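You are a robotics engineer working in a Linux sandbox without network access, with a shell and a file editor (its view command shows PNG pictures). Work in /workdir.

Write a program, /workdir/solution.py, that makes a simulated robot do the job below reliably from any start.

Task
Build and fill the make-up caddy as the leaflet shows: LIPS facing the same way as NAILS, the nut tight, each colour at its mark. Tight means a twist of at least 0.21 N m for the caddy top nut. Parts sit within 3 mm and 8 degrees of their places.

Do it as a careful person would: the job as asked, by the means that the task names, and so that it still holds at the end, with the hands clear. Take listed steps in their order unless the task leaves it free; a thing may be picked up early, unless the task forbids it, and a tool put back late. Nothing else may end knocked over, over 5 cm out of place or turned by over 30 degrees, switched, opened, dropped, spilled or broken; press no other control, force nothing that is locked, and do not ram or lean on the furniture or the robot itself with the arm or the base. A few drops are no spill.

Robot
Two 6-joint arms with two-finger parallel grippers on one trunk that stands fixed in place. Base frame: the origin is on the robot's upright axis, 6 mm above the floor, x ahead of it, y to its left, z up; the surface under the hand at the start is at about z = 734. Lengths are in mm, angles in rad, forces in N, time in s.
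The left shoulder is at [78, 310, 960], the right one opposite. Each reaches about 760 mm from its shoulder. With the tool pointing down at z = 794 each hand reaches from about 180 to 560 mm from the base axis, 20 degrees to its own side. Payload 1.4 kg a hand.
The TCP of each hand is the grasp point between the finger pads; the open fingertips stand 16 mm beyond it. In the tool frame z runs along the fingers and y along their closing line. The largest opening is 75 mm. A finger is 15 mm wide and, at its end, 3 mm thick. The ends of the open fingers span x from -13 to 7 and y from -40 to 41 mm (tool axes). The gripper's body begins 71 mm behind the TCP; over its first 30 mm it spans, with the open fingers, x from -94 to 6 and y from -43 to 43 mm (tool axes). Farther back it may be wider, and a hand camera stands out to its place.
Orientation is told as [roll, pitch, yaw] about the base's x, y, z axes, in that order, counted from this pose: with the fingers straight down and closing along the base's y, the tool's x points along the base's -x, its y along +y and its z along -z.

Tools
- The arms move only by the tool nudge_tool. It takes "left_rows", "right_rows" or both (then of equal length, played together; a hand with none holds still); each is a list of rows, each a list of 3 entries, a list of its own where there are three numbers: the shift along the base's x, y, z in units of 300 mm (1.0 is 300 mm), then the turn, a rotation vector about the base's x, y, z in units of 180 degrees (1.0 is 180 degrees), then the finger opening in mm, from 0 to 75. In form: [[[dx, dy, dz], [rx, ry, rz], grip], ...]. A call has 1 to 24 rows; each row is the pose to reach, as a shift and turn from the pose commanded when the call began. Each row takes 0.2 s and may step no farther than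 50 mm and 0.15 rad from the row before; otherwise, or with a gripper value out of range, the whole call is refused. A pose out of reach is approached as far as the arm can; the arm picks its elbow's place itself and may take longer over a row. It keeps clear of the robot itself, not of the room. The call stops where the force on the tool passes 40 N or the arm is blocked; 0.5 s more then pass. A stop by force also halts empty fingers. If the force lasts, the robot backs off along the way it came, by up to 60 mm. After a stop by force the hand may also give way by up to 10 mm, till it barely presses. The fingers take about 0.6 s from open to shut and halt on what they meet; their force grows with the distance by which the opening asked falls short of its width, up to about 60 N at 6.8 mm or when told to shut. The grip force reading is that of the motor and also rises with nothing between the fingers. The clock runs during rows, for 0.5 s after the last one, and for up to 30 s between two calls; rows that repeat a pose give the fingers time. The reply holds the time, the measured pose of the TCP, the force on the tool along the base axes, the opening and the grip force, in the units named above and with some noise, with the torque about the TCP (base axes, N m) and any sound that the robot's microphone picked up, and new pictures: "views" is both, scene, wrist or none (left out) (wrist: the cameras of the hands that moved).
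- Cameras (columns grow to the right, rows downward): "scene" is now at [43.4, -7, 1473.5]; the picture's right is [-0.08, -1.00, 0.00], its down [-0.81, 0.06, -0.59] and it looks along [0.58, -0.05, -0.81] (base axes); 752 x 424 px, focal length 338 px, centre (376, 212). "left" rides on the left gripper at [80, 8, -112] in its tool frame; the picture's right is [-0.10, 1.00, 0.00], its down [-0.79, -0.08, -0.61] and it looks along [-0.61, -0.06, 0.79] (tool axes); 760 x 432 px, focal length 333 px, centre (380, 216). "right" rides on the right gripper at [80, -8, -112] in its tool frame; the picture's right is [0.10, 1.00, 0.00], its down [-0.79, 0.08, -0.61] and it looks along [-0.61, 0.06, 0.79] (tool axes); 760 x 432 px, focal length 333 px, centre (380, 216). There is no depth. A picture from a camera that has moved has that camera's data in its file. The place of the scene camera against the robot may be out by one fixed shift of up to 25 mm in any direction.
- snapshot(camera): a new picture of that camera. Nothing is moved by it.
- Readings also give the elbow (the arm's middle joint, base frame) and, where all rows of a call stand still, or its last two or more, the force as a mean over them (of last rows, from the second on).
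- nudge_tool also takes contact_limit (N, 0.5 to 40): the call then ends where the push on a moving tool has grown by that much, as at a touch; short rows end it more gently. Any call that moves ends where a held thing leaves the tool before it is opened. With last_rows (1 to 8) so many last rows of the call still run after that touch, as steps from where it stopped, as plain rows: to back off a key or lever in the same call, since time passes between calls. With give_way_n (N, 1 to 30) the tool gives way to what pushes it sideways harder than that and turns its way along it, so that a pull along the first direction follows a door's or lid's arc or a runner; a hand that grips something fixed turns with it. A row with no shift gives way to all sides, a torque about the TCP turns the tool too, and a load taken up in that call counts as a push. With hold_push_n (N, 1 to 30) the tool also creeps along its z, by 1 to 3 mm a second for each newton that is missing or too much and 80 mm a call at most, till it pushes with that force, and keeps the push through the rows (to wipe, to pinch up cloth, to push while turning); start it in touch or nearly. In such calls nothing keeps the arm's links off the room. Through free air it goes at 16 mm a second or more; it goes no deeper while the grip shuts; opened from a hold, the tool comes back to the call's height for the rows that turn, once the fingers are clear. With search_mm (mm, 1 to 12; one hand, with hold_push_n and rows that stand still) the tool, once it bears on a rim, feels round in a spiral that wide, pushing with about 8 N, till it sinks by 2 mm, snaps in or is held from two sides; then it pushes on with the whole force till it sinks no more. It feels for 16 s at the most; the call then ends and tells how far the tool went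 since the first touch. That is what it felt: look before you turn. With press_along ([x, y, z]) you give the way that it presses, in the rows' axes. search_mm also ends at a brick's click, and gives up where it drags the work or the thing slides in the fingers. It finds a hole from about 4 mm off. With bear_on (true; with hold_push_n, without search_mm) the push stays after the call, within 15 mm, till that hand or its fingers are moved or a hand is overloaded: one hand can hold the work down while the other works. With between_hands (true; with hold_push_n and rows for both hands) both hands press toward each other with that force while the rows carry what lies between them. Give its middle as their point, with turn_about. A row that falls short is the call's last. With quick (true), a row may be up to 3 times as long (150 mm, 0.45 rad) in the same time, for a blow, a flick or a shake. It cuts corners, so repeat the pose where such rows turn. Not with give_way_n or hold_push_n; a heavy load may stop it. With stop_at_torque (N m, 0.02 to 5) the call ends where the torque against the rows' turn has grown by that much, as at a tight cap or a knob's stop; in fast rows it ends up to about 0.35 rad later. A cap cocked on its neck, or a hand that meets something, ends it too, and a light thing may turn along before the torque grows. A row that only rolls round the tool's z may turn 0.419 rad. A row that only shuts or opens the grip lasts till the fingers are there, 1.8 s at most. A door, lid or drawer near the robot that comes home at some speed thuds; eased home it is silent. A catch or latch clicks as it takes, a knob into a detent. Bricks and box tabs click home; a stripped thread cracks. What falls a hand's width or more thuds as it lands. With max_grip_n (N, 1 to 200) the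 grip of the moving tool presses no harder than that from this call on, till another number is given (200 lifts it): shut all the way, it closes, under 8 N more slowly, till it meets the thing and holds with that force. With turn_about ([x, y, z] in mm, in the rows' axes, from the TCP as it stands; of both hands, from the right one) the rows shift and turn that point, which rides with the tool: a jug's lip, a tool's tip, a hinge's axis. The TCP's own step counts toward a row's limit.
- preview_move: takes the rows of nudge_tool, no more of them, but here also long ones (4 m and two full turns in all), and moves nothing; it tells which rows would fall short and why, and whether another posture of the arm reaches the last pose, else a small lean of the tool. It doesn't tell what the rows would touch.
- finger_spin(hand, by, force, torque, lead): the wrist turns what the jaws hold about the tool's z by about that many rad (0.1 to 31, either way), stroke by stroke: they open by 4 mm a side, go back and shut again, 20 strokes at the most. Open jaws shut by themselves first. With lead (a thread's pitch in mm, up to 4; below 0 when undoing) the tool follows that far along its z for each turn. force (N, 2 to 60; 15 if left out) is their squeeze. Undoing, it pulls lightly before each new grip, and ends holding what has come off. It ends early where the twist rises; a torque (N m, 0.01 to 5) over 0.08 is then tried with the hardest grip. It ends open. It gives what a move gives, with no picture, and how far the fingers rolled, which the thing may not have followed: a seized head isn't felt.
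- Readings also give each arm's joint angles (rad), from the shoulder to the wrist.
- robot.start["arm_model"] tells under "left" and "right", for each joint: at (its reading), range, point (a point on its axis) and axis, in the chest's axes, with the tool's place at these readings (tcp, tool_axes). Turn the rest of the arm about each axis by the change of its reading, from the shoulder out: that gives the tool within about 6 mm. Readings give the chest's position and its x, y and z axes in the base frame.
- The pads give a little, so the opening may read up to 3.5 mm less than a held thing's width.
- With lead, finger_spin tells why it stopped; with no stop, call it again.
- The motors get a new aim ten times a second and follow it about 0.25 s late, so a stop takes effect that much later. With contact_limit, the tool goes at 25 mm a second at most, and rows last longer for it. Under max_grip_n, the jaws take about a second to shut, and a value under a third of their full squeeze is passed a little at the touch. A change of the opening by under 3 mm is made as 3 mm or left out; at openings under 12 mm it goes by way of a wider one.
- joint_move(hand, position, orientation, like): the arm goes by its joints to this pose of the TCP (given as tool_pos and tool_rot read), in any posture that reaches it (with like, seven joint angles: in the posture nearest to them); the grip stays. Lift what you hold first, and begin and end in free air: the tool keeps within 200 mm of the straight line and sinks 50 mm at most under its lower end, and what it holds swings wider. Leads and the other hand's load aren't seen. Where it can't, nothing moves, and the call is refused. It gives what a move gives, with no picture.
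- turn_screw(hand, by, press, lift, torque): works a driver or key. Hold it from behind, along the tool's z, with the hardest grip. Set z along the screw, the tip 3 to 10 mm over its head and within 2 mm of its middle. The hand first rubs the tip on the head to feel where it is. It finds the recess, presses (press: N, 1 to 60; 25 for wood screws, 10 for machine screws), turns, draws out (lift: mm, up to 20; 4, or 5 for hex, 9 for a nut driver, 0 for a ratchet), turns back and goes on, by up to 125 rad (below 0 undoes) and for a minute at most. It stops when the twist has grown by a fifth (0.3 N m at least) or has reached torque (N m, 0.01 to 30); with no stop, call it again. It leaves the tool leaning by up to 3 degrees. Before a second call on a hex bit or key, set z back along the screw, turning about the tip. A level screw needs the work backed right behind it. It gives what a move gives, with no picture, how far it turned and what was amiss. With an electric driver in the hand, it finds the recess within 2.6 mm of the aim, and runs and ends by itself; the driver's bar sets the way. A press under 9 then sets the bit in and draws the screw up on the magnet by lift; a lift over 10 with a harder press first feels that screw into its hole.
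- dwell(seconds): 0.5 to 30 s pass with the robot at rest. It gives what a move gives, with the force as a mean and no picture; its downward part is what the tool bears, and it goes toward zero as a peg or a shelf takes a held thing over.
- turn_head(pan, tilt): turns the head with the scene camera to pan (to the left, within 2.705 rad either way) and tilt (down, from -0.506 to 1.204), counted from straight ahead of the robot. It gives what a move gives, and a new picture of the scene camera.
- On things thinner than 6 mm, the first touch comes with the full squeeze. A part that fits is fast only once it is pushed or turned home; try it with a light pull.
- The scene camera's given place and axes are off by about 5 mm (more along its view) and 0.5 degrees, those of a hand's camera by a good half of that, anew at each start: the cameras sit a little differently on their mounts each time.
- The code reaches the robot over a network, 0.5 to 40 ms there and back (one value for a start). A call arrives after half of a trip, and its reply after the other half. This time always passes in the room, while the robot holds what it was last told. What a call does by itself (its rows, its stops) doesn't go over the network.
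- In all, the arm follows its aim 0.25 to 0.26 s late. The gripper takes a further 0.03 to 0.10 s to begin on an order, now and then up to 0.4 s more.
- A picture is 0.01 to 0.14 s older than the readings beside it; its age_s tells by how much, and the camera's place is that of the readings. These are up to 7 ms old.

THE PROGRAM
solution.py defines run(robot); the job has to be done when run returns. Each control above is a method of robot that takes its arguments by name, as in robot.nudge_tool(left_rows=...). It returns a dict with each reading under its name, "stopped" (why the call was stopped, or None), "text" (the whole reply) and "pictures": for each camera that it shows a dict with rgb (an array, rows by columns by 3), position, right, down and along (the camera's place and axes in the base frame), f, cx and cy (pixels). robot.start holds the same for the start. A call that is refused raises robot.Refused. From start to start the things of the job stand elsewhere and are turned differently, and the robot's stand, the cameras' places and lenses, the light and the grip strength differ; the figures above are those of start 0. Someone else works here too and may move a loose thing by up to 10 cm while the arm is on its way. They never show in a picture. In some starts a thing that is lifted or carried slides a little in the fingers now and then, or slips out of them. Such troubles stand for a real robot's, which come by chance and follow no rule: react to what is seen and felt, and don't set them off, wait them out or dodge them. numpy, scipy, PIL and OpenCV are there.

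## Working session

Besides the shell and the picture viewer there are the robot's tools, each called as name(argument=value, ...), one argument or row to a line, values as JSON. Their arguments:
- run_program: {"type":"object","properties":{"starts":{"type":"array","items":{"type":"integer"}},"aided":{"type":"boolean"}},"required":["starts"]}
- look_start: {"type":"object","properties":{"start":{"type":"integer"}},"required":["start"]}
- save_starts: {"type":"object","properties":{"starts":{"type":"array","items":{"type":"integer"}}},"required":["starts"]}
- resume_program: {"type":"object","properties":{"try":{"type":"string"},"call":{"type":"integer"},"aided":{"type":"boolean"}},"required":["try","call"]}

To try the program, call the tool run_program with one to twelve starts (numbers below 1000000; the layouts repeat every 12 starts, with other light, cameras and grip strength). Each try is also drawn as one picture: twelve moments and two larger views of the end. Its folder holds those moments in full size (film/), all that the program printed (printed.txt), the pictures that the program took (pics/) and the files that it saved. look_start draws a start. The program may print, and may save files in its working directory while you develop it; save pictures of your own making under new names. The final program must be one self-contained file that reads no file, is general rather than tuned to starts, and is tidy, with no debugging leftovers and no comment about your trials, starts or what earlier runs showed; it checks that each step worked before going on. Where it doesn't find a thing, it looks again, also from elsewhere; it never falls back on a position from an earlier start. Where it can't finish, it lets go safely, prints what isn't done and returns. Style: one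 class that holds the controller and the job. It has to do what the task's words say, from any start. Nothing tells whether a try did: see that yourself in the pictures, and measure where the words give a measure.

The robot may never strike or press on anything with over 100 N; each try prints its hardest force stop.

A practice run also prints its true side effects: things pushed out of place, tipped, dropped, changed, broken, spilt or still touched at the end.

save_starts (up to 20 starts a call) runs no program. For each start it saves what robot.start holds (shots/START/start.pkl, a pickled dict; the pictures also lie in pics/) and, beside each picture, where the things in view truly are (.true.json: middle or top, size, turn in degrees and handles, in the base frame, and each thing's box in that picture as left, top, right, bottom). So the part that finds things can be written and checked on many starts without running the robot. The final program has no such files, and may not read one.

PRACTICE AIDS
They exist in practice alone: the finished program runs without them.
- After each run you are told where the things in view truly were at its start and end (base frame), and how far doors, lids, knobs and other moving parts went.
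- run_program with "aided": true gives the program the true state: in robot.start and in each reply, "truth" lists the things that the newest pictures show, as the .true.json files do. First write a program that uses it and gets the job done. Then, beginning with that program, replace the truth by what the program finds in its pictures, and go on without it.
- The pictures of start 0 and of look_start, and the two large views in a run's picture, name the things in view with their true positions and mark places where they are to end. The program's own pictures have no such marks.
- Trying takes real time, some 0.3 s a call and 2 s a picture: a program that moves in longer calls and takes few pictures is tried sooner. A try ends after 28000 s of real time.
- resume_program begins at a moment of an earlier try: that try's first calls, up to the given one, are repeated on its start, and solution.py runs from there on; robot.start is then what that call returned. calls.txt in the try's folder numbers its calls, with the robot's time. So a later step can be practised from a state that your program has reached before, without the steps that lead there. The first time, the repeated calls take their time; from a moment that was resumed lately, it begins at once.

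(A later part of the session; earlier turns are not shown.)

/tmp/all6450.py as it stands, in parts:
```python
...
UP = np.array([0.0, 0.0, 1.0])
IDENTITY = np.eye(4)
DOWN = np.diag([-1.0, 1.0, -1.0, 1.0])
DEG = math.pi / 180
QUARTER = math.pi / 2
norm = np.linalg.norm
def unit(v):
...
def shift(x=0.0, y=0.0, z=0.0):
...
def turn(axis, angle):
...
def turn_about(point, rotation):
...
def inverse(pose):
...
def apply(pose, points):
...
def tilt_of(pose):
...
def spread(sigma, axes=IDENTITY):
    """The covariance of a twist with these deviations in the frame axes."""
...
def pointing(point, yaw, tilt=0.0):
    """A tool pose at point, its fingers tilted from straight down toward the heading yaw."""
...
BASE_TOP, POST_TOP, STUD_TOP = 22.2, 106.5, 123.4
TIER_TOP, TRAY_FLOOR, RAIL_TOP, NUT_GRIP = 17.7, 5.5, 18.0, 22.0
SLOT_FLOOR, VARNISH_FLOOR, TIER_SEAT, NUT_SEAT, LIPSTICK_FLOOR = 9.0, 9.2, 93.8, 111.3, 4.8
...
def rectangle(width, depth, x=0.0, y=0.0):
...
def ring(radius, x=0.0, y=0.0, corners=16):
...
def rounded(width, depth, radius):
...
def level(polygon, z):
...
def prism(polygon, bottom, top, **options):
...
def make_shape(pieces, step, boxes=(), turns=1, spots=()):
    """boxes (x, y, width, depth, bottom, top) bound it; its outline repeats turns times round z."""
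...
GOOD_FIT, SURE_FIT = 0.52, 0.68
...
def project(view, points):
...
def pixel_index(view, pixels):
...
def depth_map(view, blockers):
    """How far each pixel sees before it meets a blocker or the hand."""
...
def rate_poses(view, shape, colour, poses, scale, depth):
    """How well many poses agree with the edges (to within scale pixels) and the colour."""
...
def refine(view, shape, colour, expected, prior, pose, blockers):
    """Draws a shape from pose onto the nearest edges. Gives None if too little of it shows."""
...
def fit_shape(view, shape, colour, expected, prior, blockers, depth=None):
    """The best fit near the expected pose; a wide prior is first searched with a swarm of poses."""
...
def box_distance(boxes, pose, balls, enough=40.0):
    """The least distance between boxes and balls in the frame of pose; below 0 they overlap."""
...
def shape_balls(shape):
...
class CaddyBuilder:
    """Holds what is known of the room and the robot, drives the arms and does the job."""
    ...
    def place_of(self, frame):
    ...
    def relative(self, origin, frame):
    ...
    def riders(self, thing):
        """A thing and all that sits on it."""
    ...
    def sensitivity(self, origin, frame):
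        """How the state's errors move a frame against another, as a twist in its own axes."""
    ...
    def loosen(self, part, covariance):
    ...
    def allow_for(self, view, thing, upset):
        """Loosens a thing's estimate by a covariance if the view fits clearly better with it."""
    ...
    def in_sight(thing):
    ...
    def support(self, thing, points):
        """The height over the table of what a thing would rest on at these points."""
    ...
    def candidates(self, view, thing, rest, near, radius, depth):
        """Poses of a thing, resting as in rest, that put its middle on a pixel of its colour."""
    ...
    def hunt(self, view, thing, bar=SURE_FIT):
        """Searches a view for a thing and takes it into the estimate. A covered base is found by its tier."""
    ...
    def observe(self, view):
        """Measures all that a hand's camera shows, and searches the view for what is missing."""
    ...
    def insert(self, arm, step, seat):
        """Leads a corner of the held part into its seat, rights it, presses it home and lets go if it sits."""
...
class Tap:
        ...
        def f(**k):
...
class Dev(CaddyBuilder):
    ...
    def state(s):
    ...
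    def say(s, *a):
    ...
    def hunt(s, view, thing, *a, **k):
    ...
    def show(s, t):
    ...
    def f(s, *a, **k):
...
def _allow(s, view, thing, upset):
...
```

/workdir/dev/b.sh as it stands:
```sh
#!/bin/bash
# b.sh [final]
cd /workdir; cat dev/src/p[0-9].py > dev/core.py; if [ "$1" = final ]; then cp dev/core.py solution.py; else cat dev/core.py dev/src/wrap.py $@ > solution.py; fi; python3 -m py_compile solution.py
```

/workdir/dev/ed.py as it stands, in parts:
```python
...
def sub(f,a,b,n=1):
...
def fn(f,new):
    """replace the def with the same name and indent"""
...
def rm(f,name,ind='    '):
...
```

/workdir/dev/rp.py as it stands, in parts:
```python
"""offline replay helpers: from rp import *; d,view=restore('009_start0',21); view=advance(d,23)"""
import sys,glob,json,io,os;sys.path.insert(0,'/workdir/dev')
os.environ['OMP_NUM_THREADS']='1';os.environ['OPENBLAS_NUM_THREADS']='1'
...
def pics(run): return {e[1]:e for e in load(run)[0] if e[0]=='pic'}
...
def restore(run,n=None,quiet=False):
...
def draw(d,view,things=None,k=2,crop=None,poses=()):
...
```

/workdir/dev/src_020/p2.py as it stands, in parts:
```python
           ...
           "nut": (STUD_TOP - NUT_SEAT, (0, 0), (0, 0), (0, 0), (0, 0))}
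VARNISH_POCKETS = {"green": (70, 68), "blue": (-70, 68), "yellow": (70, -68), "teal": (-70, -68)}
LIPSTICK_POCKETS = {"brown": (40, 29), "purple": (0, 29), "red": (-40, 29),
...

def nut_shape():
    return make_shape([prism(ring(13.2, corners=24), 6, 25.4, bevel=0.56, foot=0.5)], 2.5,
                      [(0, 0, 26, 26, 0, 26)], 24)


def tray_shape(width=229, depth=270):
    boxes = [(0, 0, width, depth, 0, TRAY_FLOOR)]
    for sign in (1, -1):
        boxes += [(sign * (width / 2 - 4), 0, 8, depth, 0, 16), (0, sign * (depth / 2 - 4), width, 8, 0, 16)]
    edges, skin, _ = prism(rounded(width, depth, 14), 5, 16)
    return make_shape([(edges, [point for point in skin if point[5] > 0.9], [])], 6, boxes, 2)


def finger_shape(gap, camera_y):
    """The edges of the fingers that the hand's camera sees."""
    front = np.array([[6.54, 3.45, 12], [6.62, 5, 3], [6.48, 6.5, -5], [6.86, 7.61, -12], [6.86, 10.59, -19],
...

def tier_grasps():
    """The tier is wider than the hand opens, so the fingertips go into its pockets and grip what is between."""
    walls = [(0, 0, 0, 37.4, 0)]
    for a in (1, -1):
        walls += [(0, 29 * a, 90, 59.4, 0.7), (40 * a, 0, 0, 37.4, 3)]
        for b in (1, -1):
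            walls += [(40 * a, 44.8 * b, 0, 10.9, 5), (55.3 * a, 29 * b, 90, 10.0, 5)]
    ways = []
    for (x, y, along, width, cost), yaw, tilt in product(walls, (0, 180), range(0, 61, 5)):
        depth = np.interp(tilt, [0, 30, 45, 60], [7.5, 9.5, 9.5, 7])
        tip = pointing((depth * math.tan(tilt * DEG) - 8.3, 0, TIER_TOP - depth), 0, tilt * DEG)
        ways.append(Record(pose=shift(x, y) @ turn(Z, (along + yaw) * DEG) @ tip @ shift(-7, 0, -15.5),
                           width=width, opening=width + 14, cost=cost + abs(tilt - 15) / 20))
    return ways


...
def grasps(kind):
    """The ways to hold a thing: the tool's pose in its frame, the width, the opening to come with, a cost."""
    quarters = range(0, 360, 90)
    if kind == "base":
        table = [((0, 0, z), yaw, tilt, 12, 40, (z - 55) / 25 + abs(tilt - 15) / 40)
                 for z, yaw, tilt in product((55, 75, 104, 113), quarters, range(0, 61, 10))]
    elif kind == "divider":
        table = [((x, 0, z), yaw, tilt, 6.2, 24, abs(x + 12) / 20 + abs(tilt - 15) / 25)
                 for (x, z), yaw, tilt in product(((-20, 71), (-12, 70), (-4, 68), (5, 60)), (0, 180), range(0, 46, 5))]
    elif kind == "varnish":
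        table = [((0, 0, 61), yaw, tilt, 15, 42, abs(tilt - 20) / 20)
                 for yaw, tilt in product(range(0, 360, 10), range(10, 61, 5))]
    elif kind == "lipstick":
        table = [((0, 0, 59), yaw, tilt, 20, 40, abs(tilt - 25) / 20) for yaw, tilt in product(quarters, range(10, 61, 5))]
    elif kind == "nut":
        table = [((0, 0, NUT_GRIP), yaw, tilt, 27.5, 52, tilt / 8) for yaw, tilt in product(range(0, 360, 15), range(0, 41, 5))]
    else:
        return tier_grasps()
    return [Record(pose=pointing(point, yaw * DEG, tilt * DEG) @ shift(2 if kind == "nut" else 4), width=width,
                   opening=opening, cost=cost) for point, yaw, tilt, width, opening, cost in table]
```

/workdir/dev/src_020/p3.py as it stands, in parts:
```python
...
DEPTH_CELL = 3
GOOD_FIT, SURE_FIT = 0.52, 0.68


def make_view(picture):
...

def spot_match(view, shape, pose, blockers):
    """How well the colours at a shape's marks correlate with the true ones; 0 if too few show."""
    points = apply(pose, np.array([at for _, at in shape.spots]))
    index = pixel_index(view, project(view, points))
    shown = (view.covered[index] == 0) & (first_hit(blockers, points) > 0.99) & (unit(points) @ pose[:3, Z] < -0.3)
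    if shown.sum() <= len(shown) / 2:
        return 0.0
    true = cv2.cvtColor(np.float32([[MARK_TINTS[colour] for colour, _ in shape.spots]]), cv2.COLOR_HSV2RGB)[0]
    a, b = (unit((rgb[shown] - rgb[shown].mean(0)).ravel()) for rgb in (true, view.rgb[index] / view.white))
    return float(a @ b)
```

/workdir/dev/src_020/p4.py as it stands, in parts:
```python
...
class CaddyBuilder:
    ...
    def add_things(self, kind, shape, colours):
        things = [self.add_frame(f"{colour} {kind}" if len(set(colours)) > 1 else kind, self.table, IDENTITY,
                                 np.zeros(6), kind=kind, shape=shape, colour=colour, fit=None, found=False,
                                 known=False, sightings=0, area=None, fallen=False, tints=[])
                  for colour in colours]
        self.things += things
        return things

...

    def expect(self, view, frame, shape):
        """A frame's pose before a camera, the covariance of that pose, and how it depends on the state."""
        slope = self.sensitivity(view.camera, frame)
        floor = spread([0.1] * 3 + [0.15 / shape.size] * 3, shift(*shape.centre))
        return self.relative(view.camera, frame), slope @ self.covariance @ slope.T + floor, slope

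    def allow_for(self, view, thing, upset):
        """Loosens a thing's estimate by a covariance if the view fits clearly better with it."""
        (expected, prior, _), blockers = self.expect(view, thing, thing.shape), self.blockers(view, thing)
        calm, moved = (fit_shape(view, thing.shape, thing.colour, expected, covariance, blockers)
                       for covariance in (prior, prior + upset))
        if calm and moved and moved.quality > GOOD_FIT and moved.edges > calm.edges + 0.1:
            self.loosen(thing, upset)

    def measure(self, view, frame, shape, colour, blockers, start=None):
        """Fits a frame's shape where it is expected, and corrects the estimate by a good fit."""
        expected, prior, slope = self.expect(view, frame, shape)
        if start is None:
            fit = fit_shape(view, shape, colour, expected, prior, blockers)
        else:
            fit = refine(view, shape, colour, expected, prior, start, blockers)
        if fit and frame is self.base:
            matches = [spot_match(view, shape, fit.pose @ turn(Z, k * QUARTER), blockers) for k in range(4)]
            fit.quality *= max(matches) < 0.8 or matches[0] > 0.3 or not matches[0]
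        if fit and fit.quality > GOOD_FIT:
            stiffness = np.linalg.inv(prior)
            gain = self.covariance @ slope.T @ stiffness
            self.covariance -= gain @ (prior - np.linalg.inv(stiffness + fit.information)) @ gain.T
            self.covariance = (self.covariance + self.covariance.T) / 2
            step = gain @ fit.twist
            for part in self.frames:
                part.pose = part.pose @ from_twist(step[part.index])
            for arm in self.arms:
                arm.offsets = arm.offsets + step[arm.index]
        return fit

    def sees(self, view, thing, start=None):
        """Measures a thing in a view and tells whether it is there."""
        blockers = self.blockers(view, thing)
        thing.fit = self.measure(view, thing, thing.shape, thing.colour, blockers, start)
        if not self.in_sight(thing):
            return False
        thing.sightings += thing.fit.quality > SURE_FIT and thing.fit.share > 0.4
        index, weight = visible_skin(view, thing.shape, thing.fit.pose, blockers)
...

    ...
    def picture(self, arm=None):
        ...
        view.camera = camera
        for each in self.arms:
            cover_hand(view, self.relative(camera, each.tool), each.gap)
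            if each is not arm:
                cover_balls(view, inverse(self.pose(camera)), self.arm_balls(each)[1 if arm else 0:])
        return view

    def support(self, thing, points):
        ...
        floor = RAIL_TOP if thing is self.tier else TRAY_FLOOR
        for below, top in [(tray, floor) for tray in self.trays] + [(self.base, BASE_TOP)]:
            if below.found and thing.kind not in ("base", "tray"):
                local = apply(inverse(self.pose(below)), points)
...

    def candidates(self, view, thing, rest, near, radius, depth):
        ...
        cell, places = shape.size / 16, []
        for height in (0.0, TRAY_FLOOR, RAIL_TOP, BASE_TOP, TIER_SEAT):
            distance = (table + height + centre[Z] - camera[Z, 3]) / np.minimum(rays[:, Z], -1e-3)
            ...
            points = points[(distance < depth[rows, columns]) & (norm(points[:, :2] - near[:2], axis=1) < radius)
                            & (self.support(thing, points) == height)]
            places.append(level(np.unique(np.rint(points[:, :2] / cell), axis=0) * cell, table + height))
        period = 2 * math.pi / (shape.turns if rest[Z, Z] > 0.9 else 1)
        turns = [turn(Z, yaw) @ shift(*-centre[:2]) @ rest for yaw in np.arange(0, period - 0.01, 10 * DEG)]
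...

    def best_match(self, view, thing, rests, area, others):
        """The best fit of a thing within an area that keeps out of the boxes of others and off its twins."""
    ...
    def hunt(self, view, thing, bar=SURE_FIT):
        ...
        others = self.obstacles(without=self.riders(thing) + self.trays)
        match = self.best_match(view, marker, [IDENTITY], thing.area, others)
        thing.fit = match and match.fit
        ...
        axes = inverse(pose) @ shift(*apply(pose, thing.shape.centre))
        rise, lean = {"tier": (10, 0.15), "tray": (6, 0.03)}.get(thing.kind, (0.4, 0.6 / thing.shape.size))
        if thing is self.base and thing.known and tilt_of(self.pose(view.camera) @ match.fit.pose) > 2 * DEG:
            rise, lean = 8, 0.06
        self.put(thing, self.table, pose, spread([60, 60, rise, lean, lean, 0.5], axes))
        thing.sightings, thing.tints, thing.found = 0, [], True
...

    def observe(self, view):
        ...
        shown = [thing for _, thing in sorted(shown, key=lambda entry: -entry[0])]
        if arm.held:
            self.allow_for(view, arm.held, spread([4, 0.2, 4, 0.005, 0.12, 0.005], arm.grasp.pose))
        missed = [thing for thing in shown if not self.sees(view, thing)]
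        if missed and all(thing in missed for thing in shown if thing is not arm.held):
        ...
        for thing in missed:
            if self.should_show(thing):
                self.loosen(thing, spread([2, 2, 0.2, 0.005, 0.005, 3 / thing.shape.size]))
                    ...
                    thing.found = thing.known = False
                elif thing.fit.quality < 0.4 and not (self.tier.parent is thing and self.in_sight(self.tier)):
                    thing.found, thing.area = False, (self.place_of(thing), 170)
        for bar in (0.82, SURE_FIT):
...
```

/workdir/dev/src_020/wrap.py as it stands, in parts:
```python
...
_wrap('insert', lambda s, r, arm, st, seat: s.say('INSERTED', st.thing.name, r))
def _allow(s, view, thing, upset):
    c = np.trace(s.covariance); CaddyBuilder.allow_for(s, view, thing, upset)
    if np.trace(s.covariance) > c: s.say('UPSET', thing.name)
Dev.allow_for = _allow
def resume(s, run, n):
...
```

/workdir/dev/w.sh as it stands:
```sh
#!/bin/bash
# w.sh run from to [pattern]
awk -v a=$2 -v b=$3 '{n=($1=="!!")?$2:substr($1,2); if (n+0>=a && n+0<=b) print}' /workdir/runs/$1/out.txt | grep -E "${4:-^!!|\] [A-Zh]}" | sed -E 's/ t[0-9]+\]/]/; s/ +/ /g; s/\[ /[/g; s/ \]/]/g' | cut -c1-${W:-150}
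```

```bash
cd /workdir; W=130 dev/w.sh 020_start37 290 740 'TAKE base|TOOK' | grep -A1 "TAKE base" | grep -v '^--' | cut -c1-100; W=130 dev/w.sh 020_start37 494 516 'WORK'
```

```text
[291] TAKE base right [274.6 73.9 744.2] yaw 159.7 tilt 0.1 tilt 0 [0. 4. 113.]
[301] TOOK True 11.7 [1.1 0.8 1.1 1.1 1.5 -0.1]
[315] TAKE base left [277.8 74.5 744.8] yaw 68.7 tilt 0.0 tilt 0 [0. 4. 113.]
[324] TOOK True 11.7 [0.7 0.4 1.9 0.9 1.6 0.4]
[494] TAKE base left [277.2 72. 744.9] yaw -21.1 tilt 0.1 tilt 0 [0. 4. 113.]
[503] TOOK True 11.7 [0.9 0.3 1.9 0.9 1.6 -1.]
[516] TAKE base left [275.2 69.7 744.7] yaw 8.0 tilt 0.0 tilt 0 [0. 4. 113.]
[525] TOOK True 11.7 [0.9 0.4 1.9 0.9 1.6 -0.6]
[537] TAKE base left [276.1 68.4 744.7] yaw 30.5 tilt 0.1 tilt 0 [0. 4. 113.]
[545] TOOK True 11.7 [0.8 0.4 1.8 0.9 1.6 -0.2]
[555] TAKE base left [277.5 64.5 744.8] yaw 58.4 tilt 0.1 tilt 0 [0. 4. 113.]
[564] TOOK True 11.7 [0.8 0.4 1.8 0.9 1.6 0.2]
[577] TAKE base right [293.1 67.9 744.] yaw 65.1 tilt 0.1 tilt 0 [0. 4. 113.]
[586] TOOK True 11.7 [0.9 0.7 1.4 1. 1.5 1.4]
[634] TAKE base left [263.2 83.1 745.] yaw 66.8 tilt 0.3 tilt 0 [0. 4. 113.]
[644] TOOK True 11.7 [0.8 0.3 1.9 0.9 1.6 0.4]
[665] TAKE base right [268.1 66.6 744.6] yaw 50.1 tilt 0.0 tilt 0 [-0. -4. 113.]
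[677] TOOK True 11.7 [1.2 0.7 1.4 1. 1.5 -1.2]
[690] TAKE base right [266.1 70.7 745.3] yaw 16.4 tilt 0.1 tilt 0 [-0. -4. 113.]
[698] TOOK True 11.7 [1.1 0.7 1.3 1.1 1.5 -0.7]
[715] TAKE base right [264.5 74.3 744.5] yaw -2.9 tilt 0.1 tilt 0 [-0. -4. 113.]
[726] TOOK True 11.7 [1.1 0.8 1.2 1.1 1.5 -0.4]
[504] WORK True ('[-0.1 -1.6 -0.1] [-0.1 -0.1 -3.6]', array([0. , 0. , 2.5]), np.float64(0.0)) F [-2.7, 2.6, -3.3]
[505] WORK True ('[0. -1.3 0.3] [-0.1 -0.6 -2.4]', array([0. , 0.3, 2.5]), np.float64(0.31)) F [0.6, 0.3, -2.6]
[506] WORK True ('[-1.7 0.9 0.4] [0.2 -0.4 -0.4]', array([-0.2, 0.6, 2.5]), np.float64(0.52)) F [-1.3, 1.5, -3.0]
[507] WORK True ('[-2.3 1.5 0.7] [0.4 -0.1 -0.7]', array([0. , 0.4, 2.5]), np.float64(0.55)) F [-4.4, 2.6, -2.2]
[508] WORK True ('[-5.5 2.9 3.6] [1.1 0.8 2.3]', array([0.5, -0. , 2.5]), np.float64(0.61)) F [-4.0, 0.8, -4.5]
[509] WORK True ('[-5.3 0.9 3.5] [0.6 0.9 0.6]', array([1.9, -1.1, 2.5]), np.float64(0.41)) F [-4.0, 2.3, -1.0]
[510] WORK True ('[-4.9 0.7 3.5] [0.7 0.8 1.2]', array([3.3, -1.5, 2.5]), np.float64(0.36)) F [-5.3, 3.2, 2.3]
[511] WORK True ('[-4.4 0.6 3.7] [0.5 0.6 1.4]', array([4.5, -1.9, 2.5]), np.float64(0.25)) F [-5.8, 2.1, 1.2]
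```

```bash
cd /workdir/dev; cat > e1.py <<'E'
import sys; sys.path.insert(0,'/workdir/dev')
from ed import *
# ---- shapes, rests, grasps
fn('p2','''
def tray_shape(width=229, depth=270):
    boxes = [(0, 0, width, depth, 0, TRAY_FLOOR)]
    for sign in (1, -1):
        boxes += [(sign * (width / 2 - 4), 0, 8, depth, 0, 16), (0, sign * (depth / 2 - 4), width, 8, 0, 16)]
    edges, skin, _ = prism(rounded(width, depth, 14), 5, 16)
    shape = make_shape([(edges, [point for point in skin if point[5] > 0.9], [])], 6, boxes, 2)
    shape.bodies = [prism(rectangle(w, d, x, y), bottom, top)[2][0] for x, y, w, d, bottom, top in boxes[1:]]
    return shape
''')
sub('p2','((0, 0, 61), yaw','((0, 0, 64.5), yaw')
sub('p2','def tier_grasps():','''def resting(shape, attitude):
    """An attitude of a shape, raised so that it rests on z = 0."""
    lowest = shape.boxes[:, :3] @ attitude[Z, :3] - shape.boxes[:, 3:] @ np.abs(attitude[Z, :3])
    return shift(z=-lowest.min()) @ attitude


def lying(kind):
    """The attitudes of a part that lies on a side, its top toward +x."""
    sides = {"divider": (1, 3)}.get(kind, range(4)) if kind in LOW_GRIPS else ()
    return [turn(Y, QUARTER) @ turn(Z, k * QUARTER) for k in sides]


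def attitudes(kind):
    """The attitudes in which a thing can come to rest and which look different."""
    return [IDENTITY] + lying(kind)[:2 if kind == "divider" else 1] + [DOWN] * (kind in ("lipstick", "nut"))


def has_fallen(pose):
    return tilt_of(pose) > 35 * DEG


@lru_cache(maxsize=None)
def low_grasps(kind):
    """The ways to hold a part with the very fingertips, so that it can be taken while it lies."""
    width, opening, places, depths = LOW_GRIPS[kind]
    tip, ways = np.array([[7, 0, 15.5], [-4, 0, 16]]), []
    for side, place, depth, yaw, tilt in product(lying(kind), places, depths, (0, math.pi), range(-48, 53, 4)):
        corners = apply(pointing((0, 0, 0), yaw, tilt * DEG), tip)
        pose = inverse(side) @ pointing((place - corners[:, X].mean(), 0, -depth - corners[:, Z].min()), yaw, tilt * DEG)
        cost = (depths[0] - depth) + (places[0] - place) / 10 + abs(tilt_of(pose @ DOWN) / DEG - 58) / 15
        ways.append(Record(pose=pose, width=width, opening=opening, cost=cost))
    return ways


def tier_grasps():''')
sub('p2','VARNISH_POCKETS = {','''# How a lying part is gripped: its width, the opening to come with, the places of the fingertips
# along its z, and how far they reach past its middle.
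LOW_GRIPS = {"divider": (72, 75, (28,), (1.0, -0.5, -2)), "varnish": (15.5, 42, (55,), (9.5, 7.5)),
             "lipstick": (20, 36, (55, 37, 19), (6, 4)), "nut": (27.5, 44, (15,), (9, 6.5))}
VARNISH_POCKETS = {''')
# ---- pictures
sub('p3','def spot_match(','''def edge_on(pose, limit=0.3):
    """Whether a divider shows too little of its face for its place within its own plane to be told."""
    return abs(unit(apply(pose, 45 * UP)) @ pose[:3, Y]) < limit


def spot_match(''')
sub('p3','GOOD_FIT, SURE_FIT = 0.52, 0.68\n','GOOD_FIT, SURE_FIT = 0.52, 0.68\nGRAZING = 0.26  # the least downward slope of a line of sight that is trusted to be free\n')
# ---- looking
sub('p4','area=None, fallen=False, tints=[])','area=None, tints=[])')
fn('p4','''
    def expect(self, view, frame, shape):
        """A frame's pose before a camera, the covariance of that pose, and how it depends on the state."""
        pose, slope = self.relative(view.camera, frame), self.sensitivity(view.camera, frame)
        floor = np.repeat([0.1, 0.15 / shape.size], 3)
        if frame in self.dividers and edge_on(pose):
            floor += [3, 0, 3, 0, 0.08, 0]
        return pose, slope @ self.covariance @ slope.T + spread(floor, shift(*shape.centre)), slope
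''')
rm('p4','allow_for')
sub('p4','    def measure(self','''    def allow_for_slip(self, view, arm):
        """Loosens the estimate of a held thing if the view fits clearly better with a slip in the fingers."""
        thing = arm.held
        (expected, prior, _), blockers = self.expect(view, thing, thing.shape), self.blockers(view, thing)
        if edge_on(expected) if thing in self.dividers else view.camera is not arm.camera:
            return
        slip = spread([4.5, 0.2, 4.5, 0.005, 0.17, 0.005], arm.grasp.pose)
        slip += spread([0, 0, 0, 0, 0, 0.3 * (thing in self.varnishes)])
        calm, moved = (fit_shape(view, thing.shape, thing.colour, expected, covariance, blockers)
                       for covariance in (prior, prior + slip))
        if calm and moved and moved.quality > GOOD_FIT and moved.edges > calm.edges + 0.1:
            self.loosen(thing, slip)

    def measure(self''')
sub('p4','''        thing.fit = self.measure(view, thing, thing.shape, thing.colour, blockers, start)
''','''        gleaming = thing in self.lipsticks and thing.parent is self.tier
        thing.fit = self.measure(view, thing, thing.shape, None if gleaming else thing.colour, blockers, start)
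''')
fn('p4','''
    def should_show(self, view, thing):
        """Whether a view had to show a loose thing well."""
        return (thing.parent is self.table and thing.fit and (thing.fit.share > 0.5 or thing.fit.length > 500)
                and unit(self.place_of(view.camera) - self.place_of(thing))[Z] > GRAZING)
''')
sub('p4','''        for below, top in [(tray, floor) for tray in self.trays] + [(self.base, BASE_TOP)]:
''','''        tops = [(tray, floor) for tray in self.trays] + [(self.base, BASE_TOP)]
        for below, top in tops + [(self.tier, TIER_SEAT + TIER_TOP)] * (self.tier.parent is self.base):
''')
sub('p4','for height in (0.0, TRAY_FLOOR, RAIL_TOP, BASE_TOP, TIER_SEAT):','for height in (0.0, TRAY_FLOOR, RAIL_TOP, BASE_TOP, TIER_SEAT, TIER_SEAT + TIER_TOP):')
sub('p4','& (self.support(thing, points) == height)]','& (unit(rays)[:, Z] < -GRAZING) & (self.support(thing, points) == height)]')
sub('p4','shape.turns if rest[Z, Z] > 0.9 else 1','shape.turns if abs(rest[Z, Z]) > 0.9 else 1')
sub('p4','    def best_match(self','''    def leeway(self, thing):
        """How far a thing's height and lean may differ from those of a plain rest; more once the work has begun."""
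        if self.steps:
            return {"tier": (14, 0.22), "base": (8, 0.045), "nut": (4, 0.025)}.get(thing.kind, (8, 0.2))
        return {"tier": (10, 0.15), "base": (8, 0.015), "tray": (3, 0.015)}.get(thing.kind, (2, 0.025))

    def best_match(self''')
fn('p4','''
    def best_match(self, view, thing, area, others):
        """The best fit of a thing within an area that keeps out of the boxes of others and off its twins."""
        shape, camera, (near, radius) = thing.shape, self.pose(view.camera), area
        into, blockers = inverse(camera), self.blockers(view, thing)
        depth = depth_map(view, blockers)
        core = np.r_[shape.centre, 0][None] if shape.spots or self.steps else shape_balls(shape)
        load = [(self.relative(thing, rider), rider.shape) for rider in self.riders(thing)[1:]]
        twins = [apply(self.pose(twin), shape.centre) for twin in self.things
                 if twin.found and twin.kind == thing.kind and twin is not thing]
        rise, lean = self.leeway(thing)
        scale = max(2.0, shape.size * view.f / norm(near - camera[:3, 3]) / 28)
        matches = []
        for attitude in attitudes(thing.kind) if self.steps else [IDENTITY]:
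            poses = self.candidates(view, thing, resting(shape, attitude), near, radius, depth)
            if len(poses):
                poses = poses[np.argsort(-rate_poses(view, shape, thing.colour, into @ poses, scale, depth))[:1500]]
            for _ in range(8 if shape.size > 150 else 5):
                if not len(poses):
                    break
                pose = poses[0]
                poses = poses[(norm(poses[:, :3, 3] - pose[:3, 3], axis=1) > shape.size / 8)
                              | ((poses[:, :3, :3] * pose[:3, :3]).sum((1, 2)) < 2.8)]
                axes = inverse(pose) @ shift(*apply(pose, shape.centre))
                prior = spread([shape.size / 25 + rise / 2] * 2 + [rise, lean, lean, 0.1], axes)
                hiding = blockers + [(into @ pose @ at, rider) for at, rider in load]
                fit = fit_shape(view, shape, thing.colour, into @ pose, prior, hiding, depth)
                if (fit and fit.share > 0.3 and box_distance(others, camera @ fit.pose, core) > (-30 if shape.spots else -6)
                        and all(norm(apply(camera @ fit.pose, shape.centre) - twin) > shape.size / 5 for twin in twins)):
                    matches.append(Record(fit=fit, pose=pose, blockers=hiding))
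        return max(matches, key=lambda match: match.fit.quality + 0.2 * match.fit.share, default=None)
''')
sub('p4','self.best_match(view, marker, [IDENTITY], thing.area, others)','self.best_match(view, marker, thing.area, others)')
sub('p4','''        rise, lean = {"tier": (10, 0.15), "tray": (6, 0.03)}.get(thing.kind, (0.4, 0.6 / thing.shape.size))
        if thing is self.base and thing.known and tilt_of(self.pose(view.camera) @ match.fit.pose) > 2 * DEG:
            rise, lean = 8, 0.06
''','''        rise, lean = (6, 0.03) if thing in self.trays else (0.4, 0.6 / thing.shape.size)
        upset = thing is not self.base or tilt_of(self.pose(view.camera) @ match.fit.pose) > 2 * DEG
        if thing is self.tier or self.steps and upset:
            rise, lean = self.leeway(thing)
''')
sub('p4','''        if arm.held:
            self.allow_for(view, arm.held, spread([4, 0.2, 4, 0.005, 0.12, 0.005], arm.grasp.pose))
''','''        for each in self.arms:
            if each.held:
                self.allow_for_slip(view, each)
''')
sub('p4','self.should_show(thing)','self.should_show(view, thing)',2)
sub('p4','''                elif thing.fit.quality < 0.4 and not (self.tier.parent is thing and self.in_sight(self.tier)):
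''','''                elif (thing.fit.quality < 0.4 and thing.fit.edges < 0.52
                      and not (self.tier.parent is thing and self.in_sight(self.tier))):
''')
sub('wrap','''def _allow(s, view, thing, upset):
    c = np.trace(s.covariance); CaddyBuilder.allow_for(s, view, thing, upset)
    if np.trace(s.covariance) > c: s.say('UPSET', thing.name)
Dev.allow_for = _allow''','''def _allow(s, view, arm):
    c = np.trace(s.covariance); CaddyBuilder.allow_for_slip(s, view, arm)
    if np.trace(s.covariance) > c: s.say('UPSET', arm.held.name, view.camera.name)
Dev.allow_for_slip = _allow''')
E
python3 e1.py; cd /workdir; dev/b.sh; cd dev; cat > t11.py <<'E'
import sys; sys.path.insert(0,'/workdir/dev')
from rp import *
run='020_start39';P=pics(run);ns=[n for n in sorted(P) if 455<n<530];ims=[]
for n in ns[:16]:
    d,v=restore(run,n,True);t0=time.time();r=d.hunt(v,d.nut);f=d.nut.fit
    print(n,r,f and round(f.quality,2),d.show(d.nut) if r else '',round(time.time()-t0,1))
    if r:
        c=project(v,apply(f.pose,d.nut.shape.centre)).astype(int);c=np.clip(c,45,[715,387]);ims.append(draw(d,v,[],4,(c[0]-45,c[1]-45,c[0]+45,c[1]+45)))
ims=(ims+[ims[0]*0]*8)[:8];cv2.imwrite('/workdir/v/a.png',np.vstack([np.hstack(ims[i:i+4]) for i in (0,4)]))
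E
python3 t11.py
```

```text
459 True 0.91 [546.2  16.1 749.3] yaw 108.3 tilt 90.4 1.6
461 True 0.85 [559.4 -15.6 744.3] yaw -72.8 tilt 91.5 1.0
463 True 0.92 [544.6  18.9 748.6] yaw 109.4 tilt 90.4 1.6
466 True 0.85 [547.9  20.1 749.7] yaw 108.3 tilt 90.8 0.7
469 True 0.82 [546.5  18.5 749. ] yaw 85.9 tilt 91.1 0.8
472 True 0.88 [544.3  18.  748.6] yaw -103.9 tilt 89.9 0.7
474 True 0.78 [545.7  15.2 745.4] yaw 98.3 tilt 90.4 0.5
477 True 0.87 [547.6  17.2 747.2] yaw 117.3 tilt 90.6 0.8
481 True 0.88 [544.1  19.7 749.9] yaw 105.0 tilt 91.5 0.8
484 True 0.9 [546.9  15.6 749.7] yaw -109.9 tilt 89.9 0.7
486 True 0.91 [549.7  15.4 746. ] yaw 113.8 tilt 92.1 0.5
488 True 0.89 [547.8  18.6 747.6] yaw -155.0 tilt 90.0 1.0
491 True 0.86 [546.5  19.  747.7] yaw 132.0 tilt 90.6 0.7
494 True 0.89 [541.7  18.7 749. ] yaw -83.7 tilt 89.8 0.7
496 True 0.88 [546.3  15.5 745. ] yaw 106.1 tilt 91.2 0.5
499 True 0.83 [547.4  16.1 747.2] yaw 152.1 tilt 90.3 0.8
```

View /workdir/v/a.png

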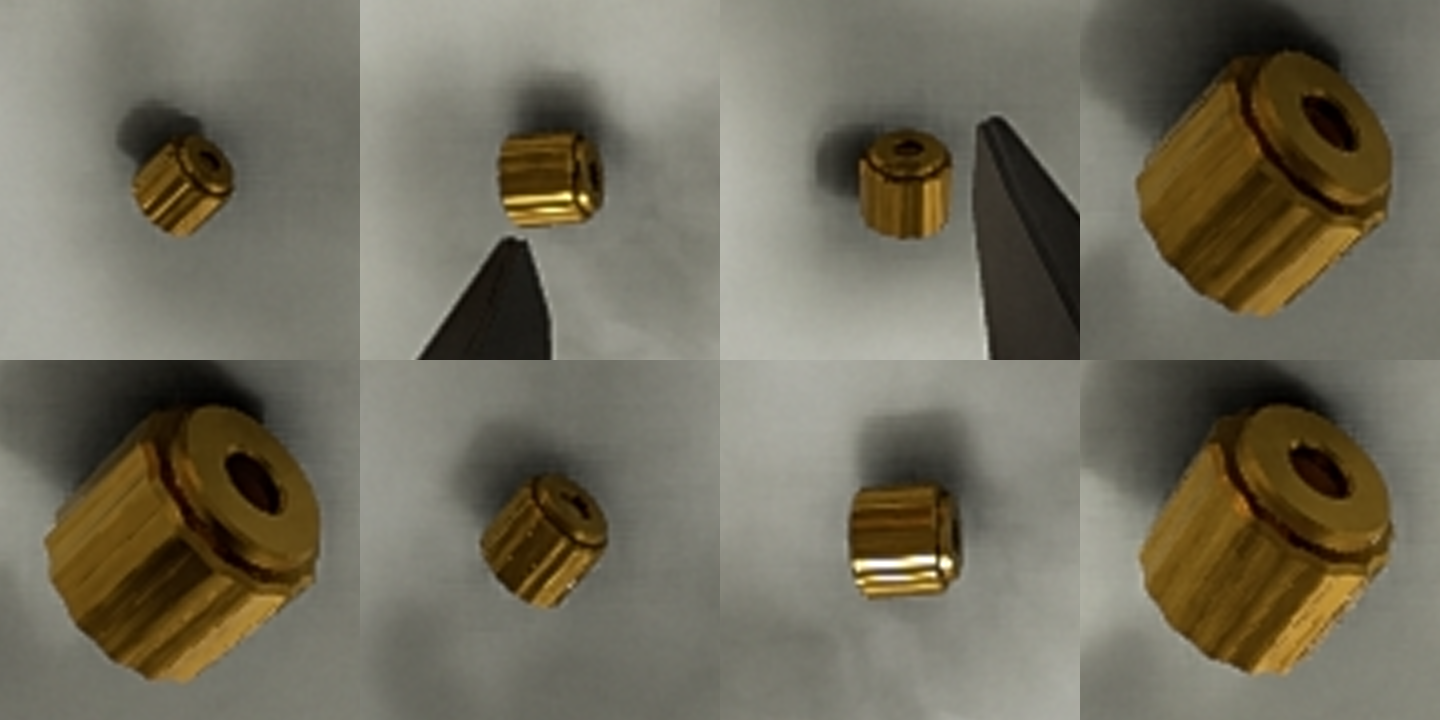

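```bash
cd /workdir/dev; cat > t12.py <<'E'
import sys; sys.path.insert(0,'/workdir/dev')
from rp import *
run='020_start39';P=pics(run);ns=[n for n in sorted(P) if 455<n<500]
def mkshape(rc,z0,zb,rh,R=13.2):
    pts=level(ring(rh,corners=12),z0)
    return make_shape([prism(ring(R, corners=24), zb, 25.4, bevel=0.56, foot=0.5),prism(ring(rc-.8,corners=24),z0+.8,zb-1.5,bevel=.8,painted=0),([(a,b,-UP,-UP,0.,2.) for a,b in zip(pts,np.roll(pts,-1,0))],[],[])], 2.5,[(0, 0, 26, 26, 0, 26)], 24)
D=[]
sh=mkshape(11.5,0.5,5.5,4.3)
for n in ns:
    d,v=restore(run,n,True);d.nut.shape=sh;r=d.hunt(v,d.nut,.5);f=d.nut.fit
    print(n,round(f.quality,2),d.pose(d.nut)[:3,2].round(2)*10,end='; ');D.append((d,v,f.pose))
def score(p):
    s=mkshape(*p);o=[]
    for d,v,P in D:
        f=refine(v,s,None,P,spread([2,2,2,.05,.05,.01]),P,[]);o.append(f.edges)
    return np.mean(o)
p=np.array([11.5,0.5,5.5,4.3,13.2]);b=score(p)
for st in (.5,.5,.25,.25):
  for i in range(4):
    for sg in (1,-1):
        q=p.copy();q[i]+=sg*st;c=score(q)
        if c>b: p,b=q,c
print(p.tolist(),b);ims=[]
for d,v,P in D[:8]:
    d.nut.shape=s=mkshape(*p);f=refine(v,s,None,P,spread([2,2,2,.05,.05,.01]),P,[]);c=project(v,apply(f.pose,s.centre)).astype(int);c=np.clip(c,45,[715,387]);ims.append(draw(d,v,[],4,(c[0]-45,c[1]-45,c[0]+45,c[1]+45),[(d.nut,f.pose)]))
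cv2.imwrite('/workdir/v/a.png',np.vstack([np.hstack(ims[i:i+4]) for i in (0,)]))
E
python3 t12.py
```

```text
459 0.86 [ 3.4 -9.4  0.1]; 461 0.79 [ 1.8 -9.8 -0. ]; 463 0.86 [ 2.6 -9.7  0.2]; 466 0.79 [ 3.  -9.5 -0.1]; 469 0.78 [ 3.2 -9.5 -0.1]; 472 0.88 [ 1.9 -9.8 -0.1]; 474 0.77 [ 2.2 -9.7  0.1]; 477 0.82 [ 2.9 -9.6 -0.2]; 481 0.76 [ 3.  -9.5 -0.3]; 484 0.89 [ 2.3 -9.7  0.1]; 486 0.82 [ 2.7 -9.6 -0. ]; 488 0.87 [ 2.6 -9.7 -0.1]; 491 0.78 [ 2.9 -9.6 -0.2]; 494 0.86 [ 2.  -9.8  0.1]; 496 0.82 [ 2.4 -9.7 -0. ]; 499 0.8 [ 3.  -9.5 -0.1]; [10.75, 1.5, 5.0, 4.3, 13.2] 0.8695221603259115
```

View /workdir/v/a.png

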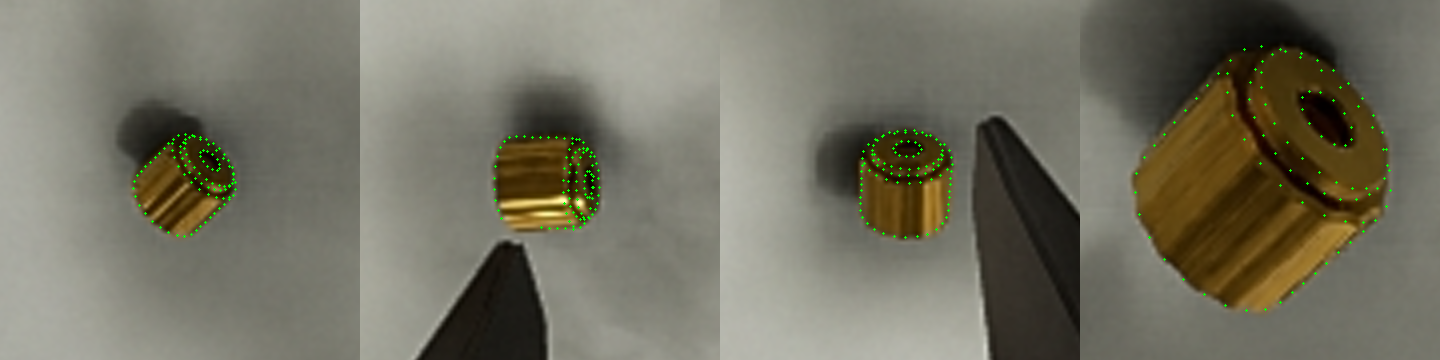

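```bash
cd /workdir/dev; cat > e2.py <<'E'
import sys; sys.path.insert(0,'/workdir/dev')
from ed import *
fn('p2','''
def drawing(polygon, z, weight=1.0, normal=UP):
    """A closed line on a level face."""
    points = level(polygon, z)
    return [(a, b, normal, normal, 0.0, weight) for a, b in zip(points, np.roll(points, -1, 0))], [], []
''')
fn('p2','''
def nut_shape():
    return make_shape([prism(ring(13.2, corners=24), 6, 25.4, bevel=0.56, foot=0.5),
                       drawing(ring(4.3, corners=12), 1.3, 2.0, -UP), drawing(ring(10.4, corners=24), 1.3, 0.5, -UP)],
                      2.5, [(0, 0, 27, 27, 0, 26)], 24)
''')
sub('p3','def edge_on(','''def end_over_end(shape):
    return turn_about(shape.centre, [math.pi, 0, 0])


def end_evidence(view, shape, pose, blockers):
    """How many more pixels of edge speak for a pose than for the same one turned end over end."""
    prior = spread([1.5, 1.5, 1.5, 0.03, 0.03, 0.01], shift(*shape.centre))
    fits = [refine(view, shape, None, each, prior, each, blockers) for each in (pose, pose @ end_over_end(shape))]
    return np.subtract(*[(fit.edges - 0.5) * fit.length for fit in fits]) if all(fits) else 0.0


def edge_on(''')
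E
python3 e2.py; cat > t13.py <<'E'
import sys; sys.path.insert(0,'/workdir/dev')
from rp import *
run='020_start39';P=pics(run);ns=[n for n in sorted(P) if 455<n<500]
for n in ns:
    d,v=restore(run,n,True);r=d.hunt(v,d.nut,.5);f=d.nut.fit
    print(round(f.quality,2),round(-d.pose(d.nut)[1,2]),round(end_evidence(v,d.nut.shape,f.pose,[])),end='; ')
print()
from collections import defaultdict
E=defaultdict(list)
for s in range(36,48):
    run=f'020_start{s}';P=pics(run);ns=[n for n in sorted(P) if P[n][4]['steps']][::9]
    for n in ns:
        d,v=restore(run,n,True);d.observe(v)
        for t in d.lipsticks+[d.nut]:
            if t.parent is d.table and d.in_sight(t) and t.fit.share>.6: E[t.name].append(end_evidence(v,t.shape,t.fit.pose,d.blockers(v,t)))
for k,e in E.items(): print(k,len(e),np.percentile(e,[0,10,25,50,75,100]))
E
python3 t13.py
```

```text
0.93 1 23; 0.78 -1 -2; 0.91 1 24; 0.81 1 48; 0.67 -1 -46; 0.86 -1 -2; 0.8 -1 -3; 0.86 1 62; 0.81 1 64; 0.9 1 29; 0.85 1 19; 0.88 1 30; 0.81 1 48; 0.86 1 25; 0.86 -1 -19; 0.83 1 70; 
nut 52 [-13.1  -5.3  -2.1   4.8  13.7  84.6]
beige lipstick 39 [  3.    3.4   7.2  17.6  29.1 129.5]
red lipstick 25 [ 1.   2.7  5.1 16.1 34.8 77.9]
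purple lipstick 22 [-6.1 -1.9  1.2 10.4 18.  42.7]
pink lipstick 26 [-0.2  1.8  6.6 25.1 41.  75.2]
orange lipstick 49 [  4.3   7.6  10.3  19.1  30.5 112.8]
brown lipstick 31 [-0.6  2.5  6.2 10.5 18.  39. ]
```

```bash
cd /workdir/dev; python3 - <<'E'
import sys; sys.path.insert(0,'/workdir/dev')
from ed import *
fn('p2','''
def nut_shape():
    return make_shape([prism(ring(13.2, corners=24), 6, 25.4, bevel=0.56, foot=0.5),
                       drawing(ring(4.3, corners=12), 1.3, 2.5, -UP)], 2.5, [(0, 0, 27, 27, 0, 26)], 24)
''')
E
sed -i 's/for t in d.lipsticks+\[d.nut\]:/for t in [d.nut]:/; s/^for k,e in E.items/cv2.imwrite("\/workdir\/v\/a.png",np.hstack([i for e,i in sorted(I,key=lambda x:x[0])[:6]]))\nfor k,e in E.items/; s/d.blockers(v,t)))$/d.blockers(v,t)));c=np.clip(project(v,apply(t.fit.pose,t.shape.centre)).astype(int),30,[730,402]);I.append((E[t.name][-1],draw(d,v,[],4,(c[0]-30,c[1]-30,c[0]+30,c[1]+30))))/; s/^E=defaultdict(list)/E=defaultdict(list);I=[]/' t13.py; python3 t13.py
```

```text
0.9 1 17; 0.84 1 16; 0.92 1 21; 0.84 1 47; 0.67 -1 -49; 0.88 1 23; 0.8 -1 -22; 0.91 1 65; 0.81 1 51; 0.92 1 26; 0.86 1 14; 0.92 1 29; 0.85 1 44; 0.88 1 23; 0.86 -1 -14; 0.87 1 67; 
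nut 52 [-19.5 -12.6  -7.7   1.2  10.9  81.1]
```

View /workdir/v/a.png

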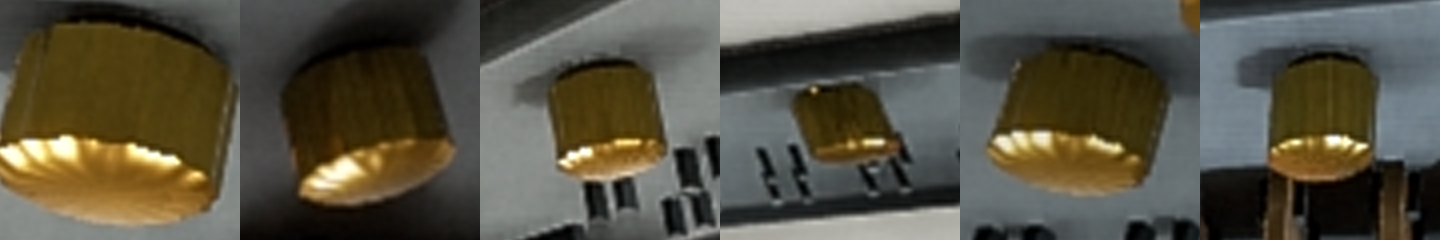

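```bash
cd /workdir/dev; python3 - <<'E'
import sys; sys.path.insert(0,'/workdir/dev')
from ed import *
fn('p3','''
def end_evidence(view, thing, pose, blockers):
    """How much speaks for a pose's way round: a lipstick's band, or the dark hole under the nut."""
    prior = spread([1.5, 1.5, 1.5, 0.03, 0.03, 0.01], shift(*thing.shape.centre))
    fit = refine(view, thing.shape, None, pose, prior, pose, blockers)
    if not fit or thing.kind == "lipstick":
        return (fit.edges - 0.5) * fit.length if fit else 0.0
    points = apply(fit.pose, level(np.vstack([ring(1.5, corners=4), ring(7.5, corners=8)]), 1.3))
    red = view.rgb[pixel_index(view, project(view, points))][:, 0] + 1
    darkness = np.clip(0.65 - np.median(red[:4]) / np.median(red[4:]), -0.3, 0.3)
    return darkness * max(0.0, unit(points[0]) @ fit.pose[:3, Z] - 0.15) * fit.length
''')
E
sed -i 's/^run=.020_start39.;/ee=lambda v,t,P,b:end_evidence(v,t,P,b)-end_evidence(v,t,P@end_over_end(t.shape),b)\n&/; s/end_evidence(v,d.nut.shape/ee(v,d.nut/; s/append(end_evidence(v,t.shape/append(ee(v,t/' t13.py; python3 t13.py
```

```text
0.9 1 7; 0.84 1 5; 0.92 1 9; 0.84 1 25; 0.67 -1 -27; 0.88 1 7; 0.8 -1 0; 0.91 1 28; 0.81 1 35; 0.92 1 8; 0.86 1 2; 0.92 1 8; 0.85 1 23; 0.88 1 8; 0.86 -1 -1; 0.87 1 28; 
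nut 52 [-14.3   2.6   6.   10.4  17.2  60.1]
```

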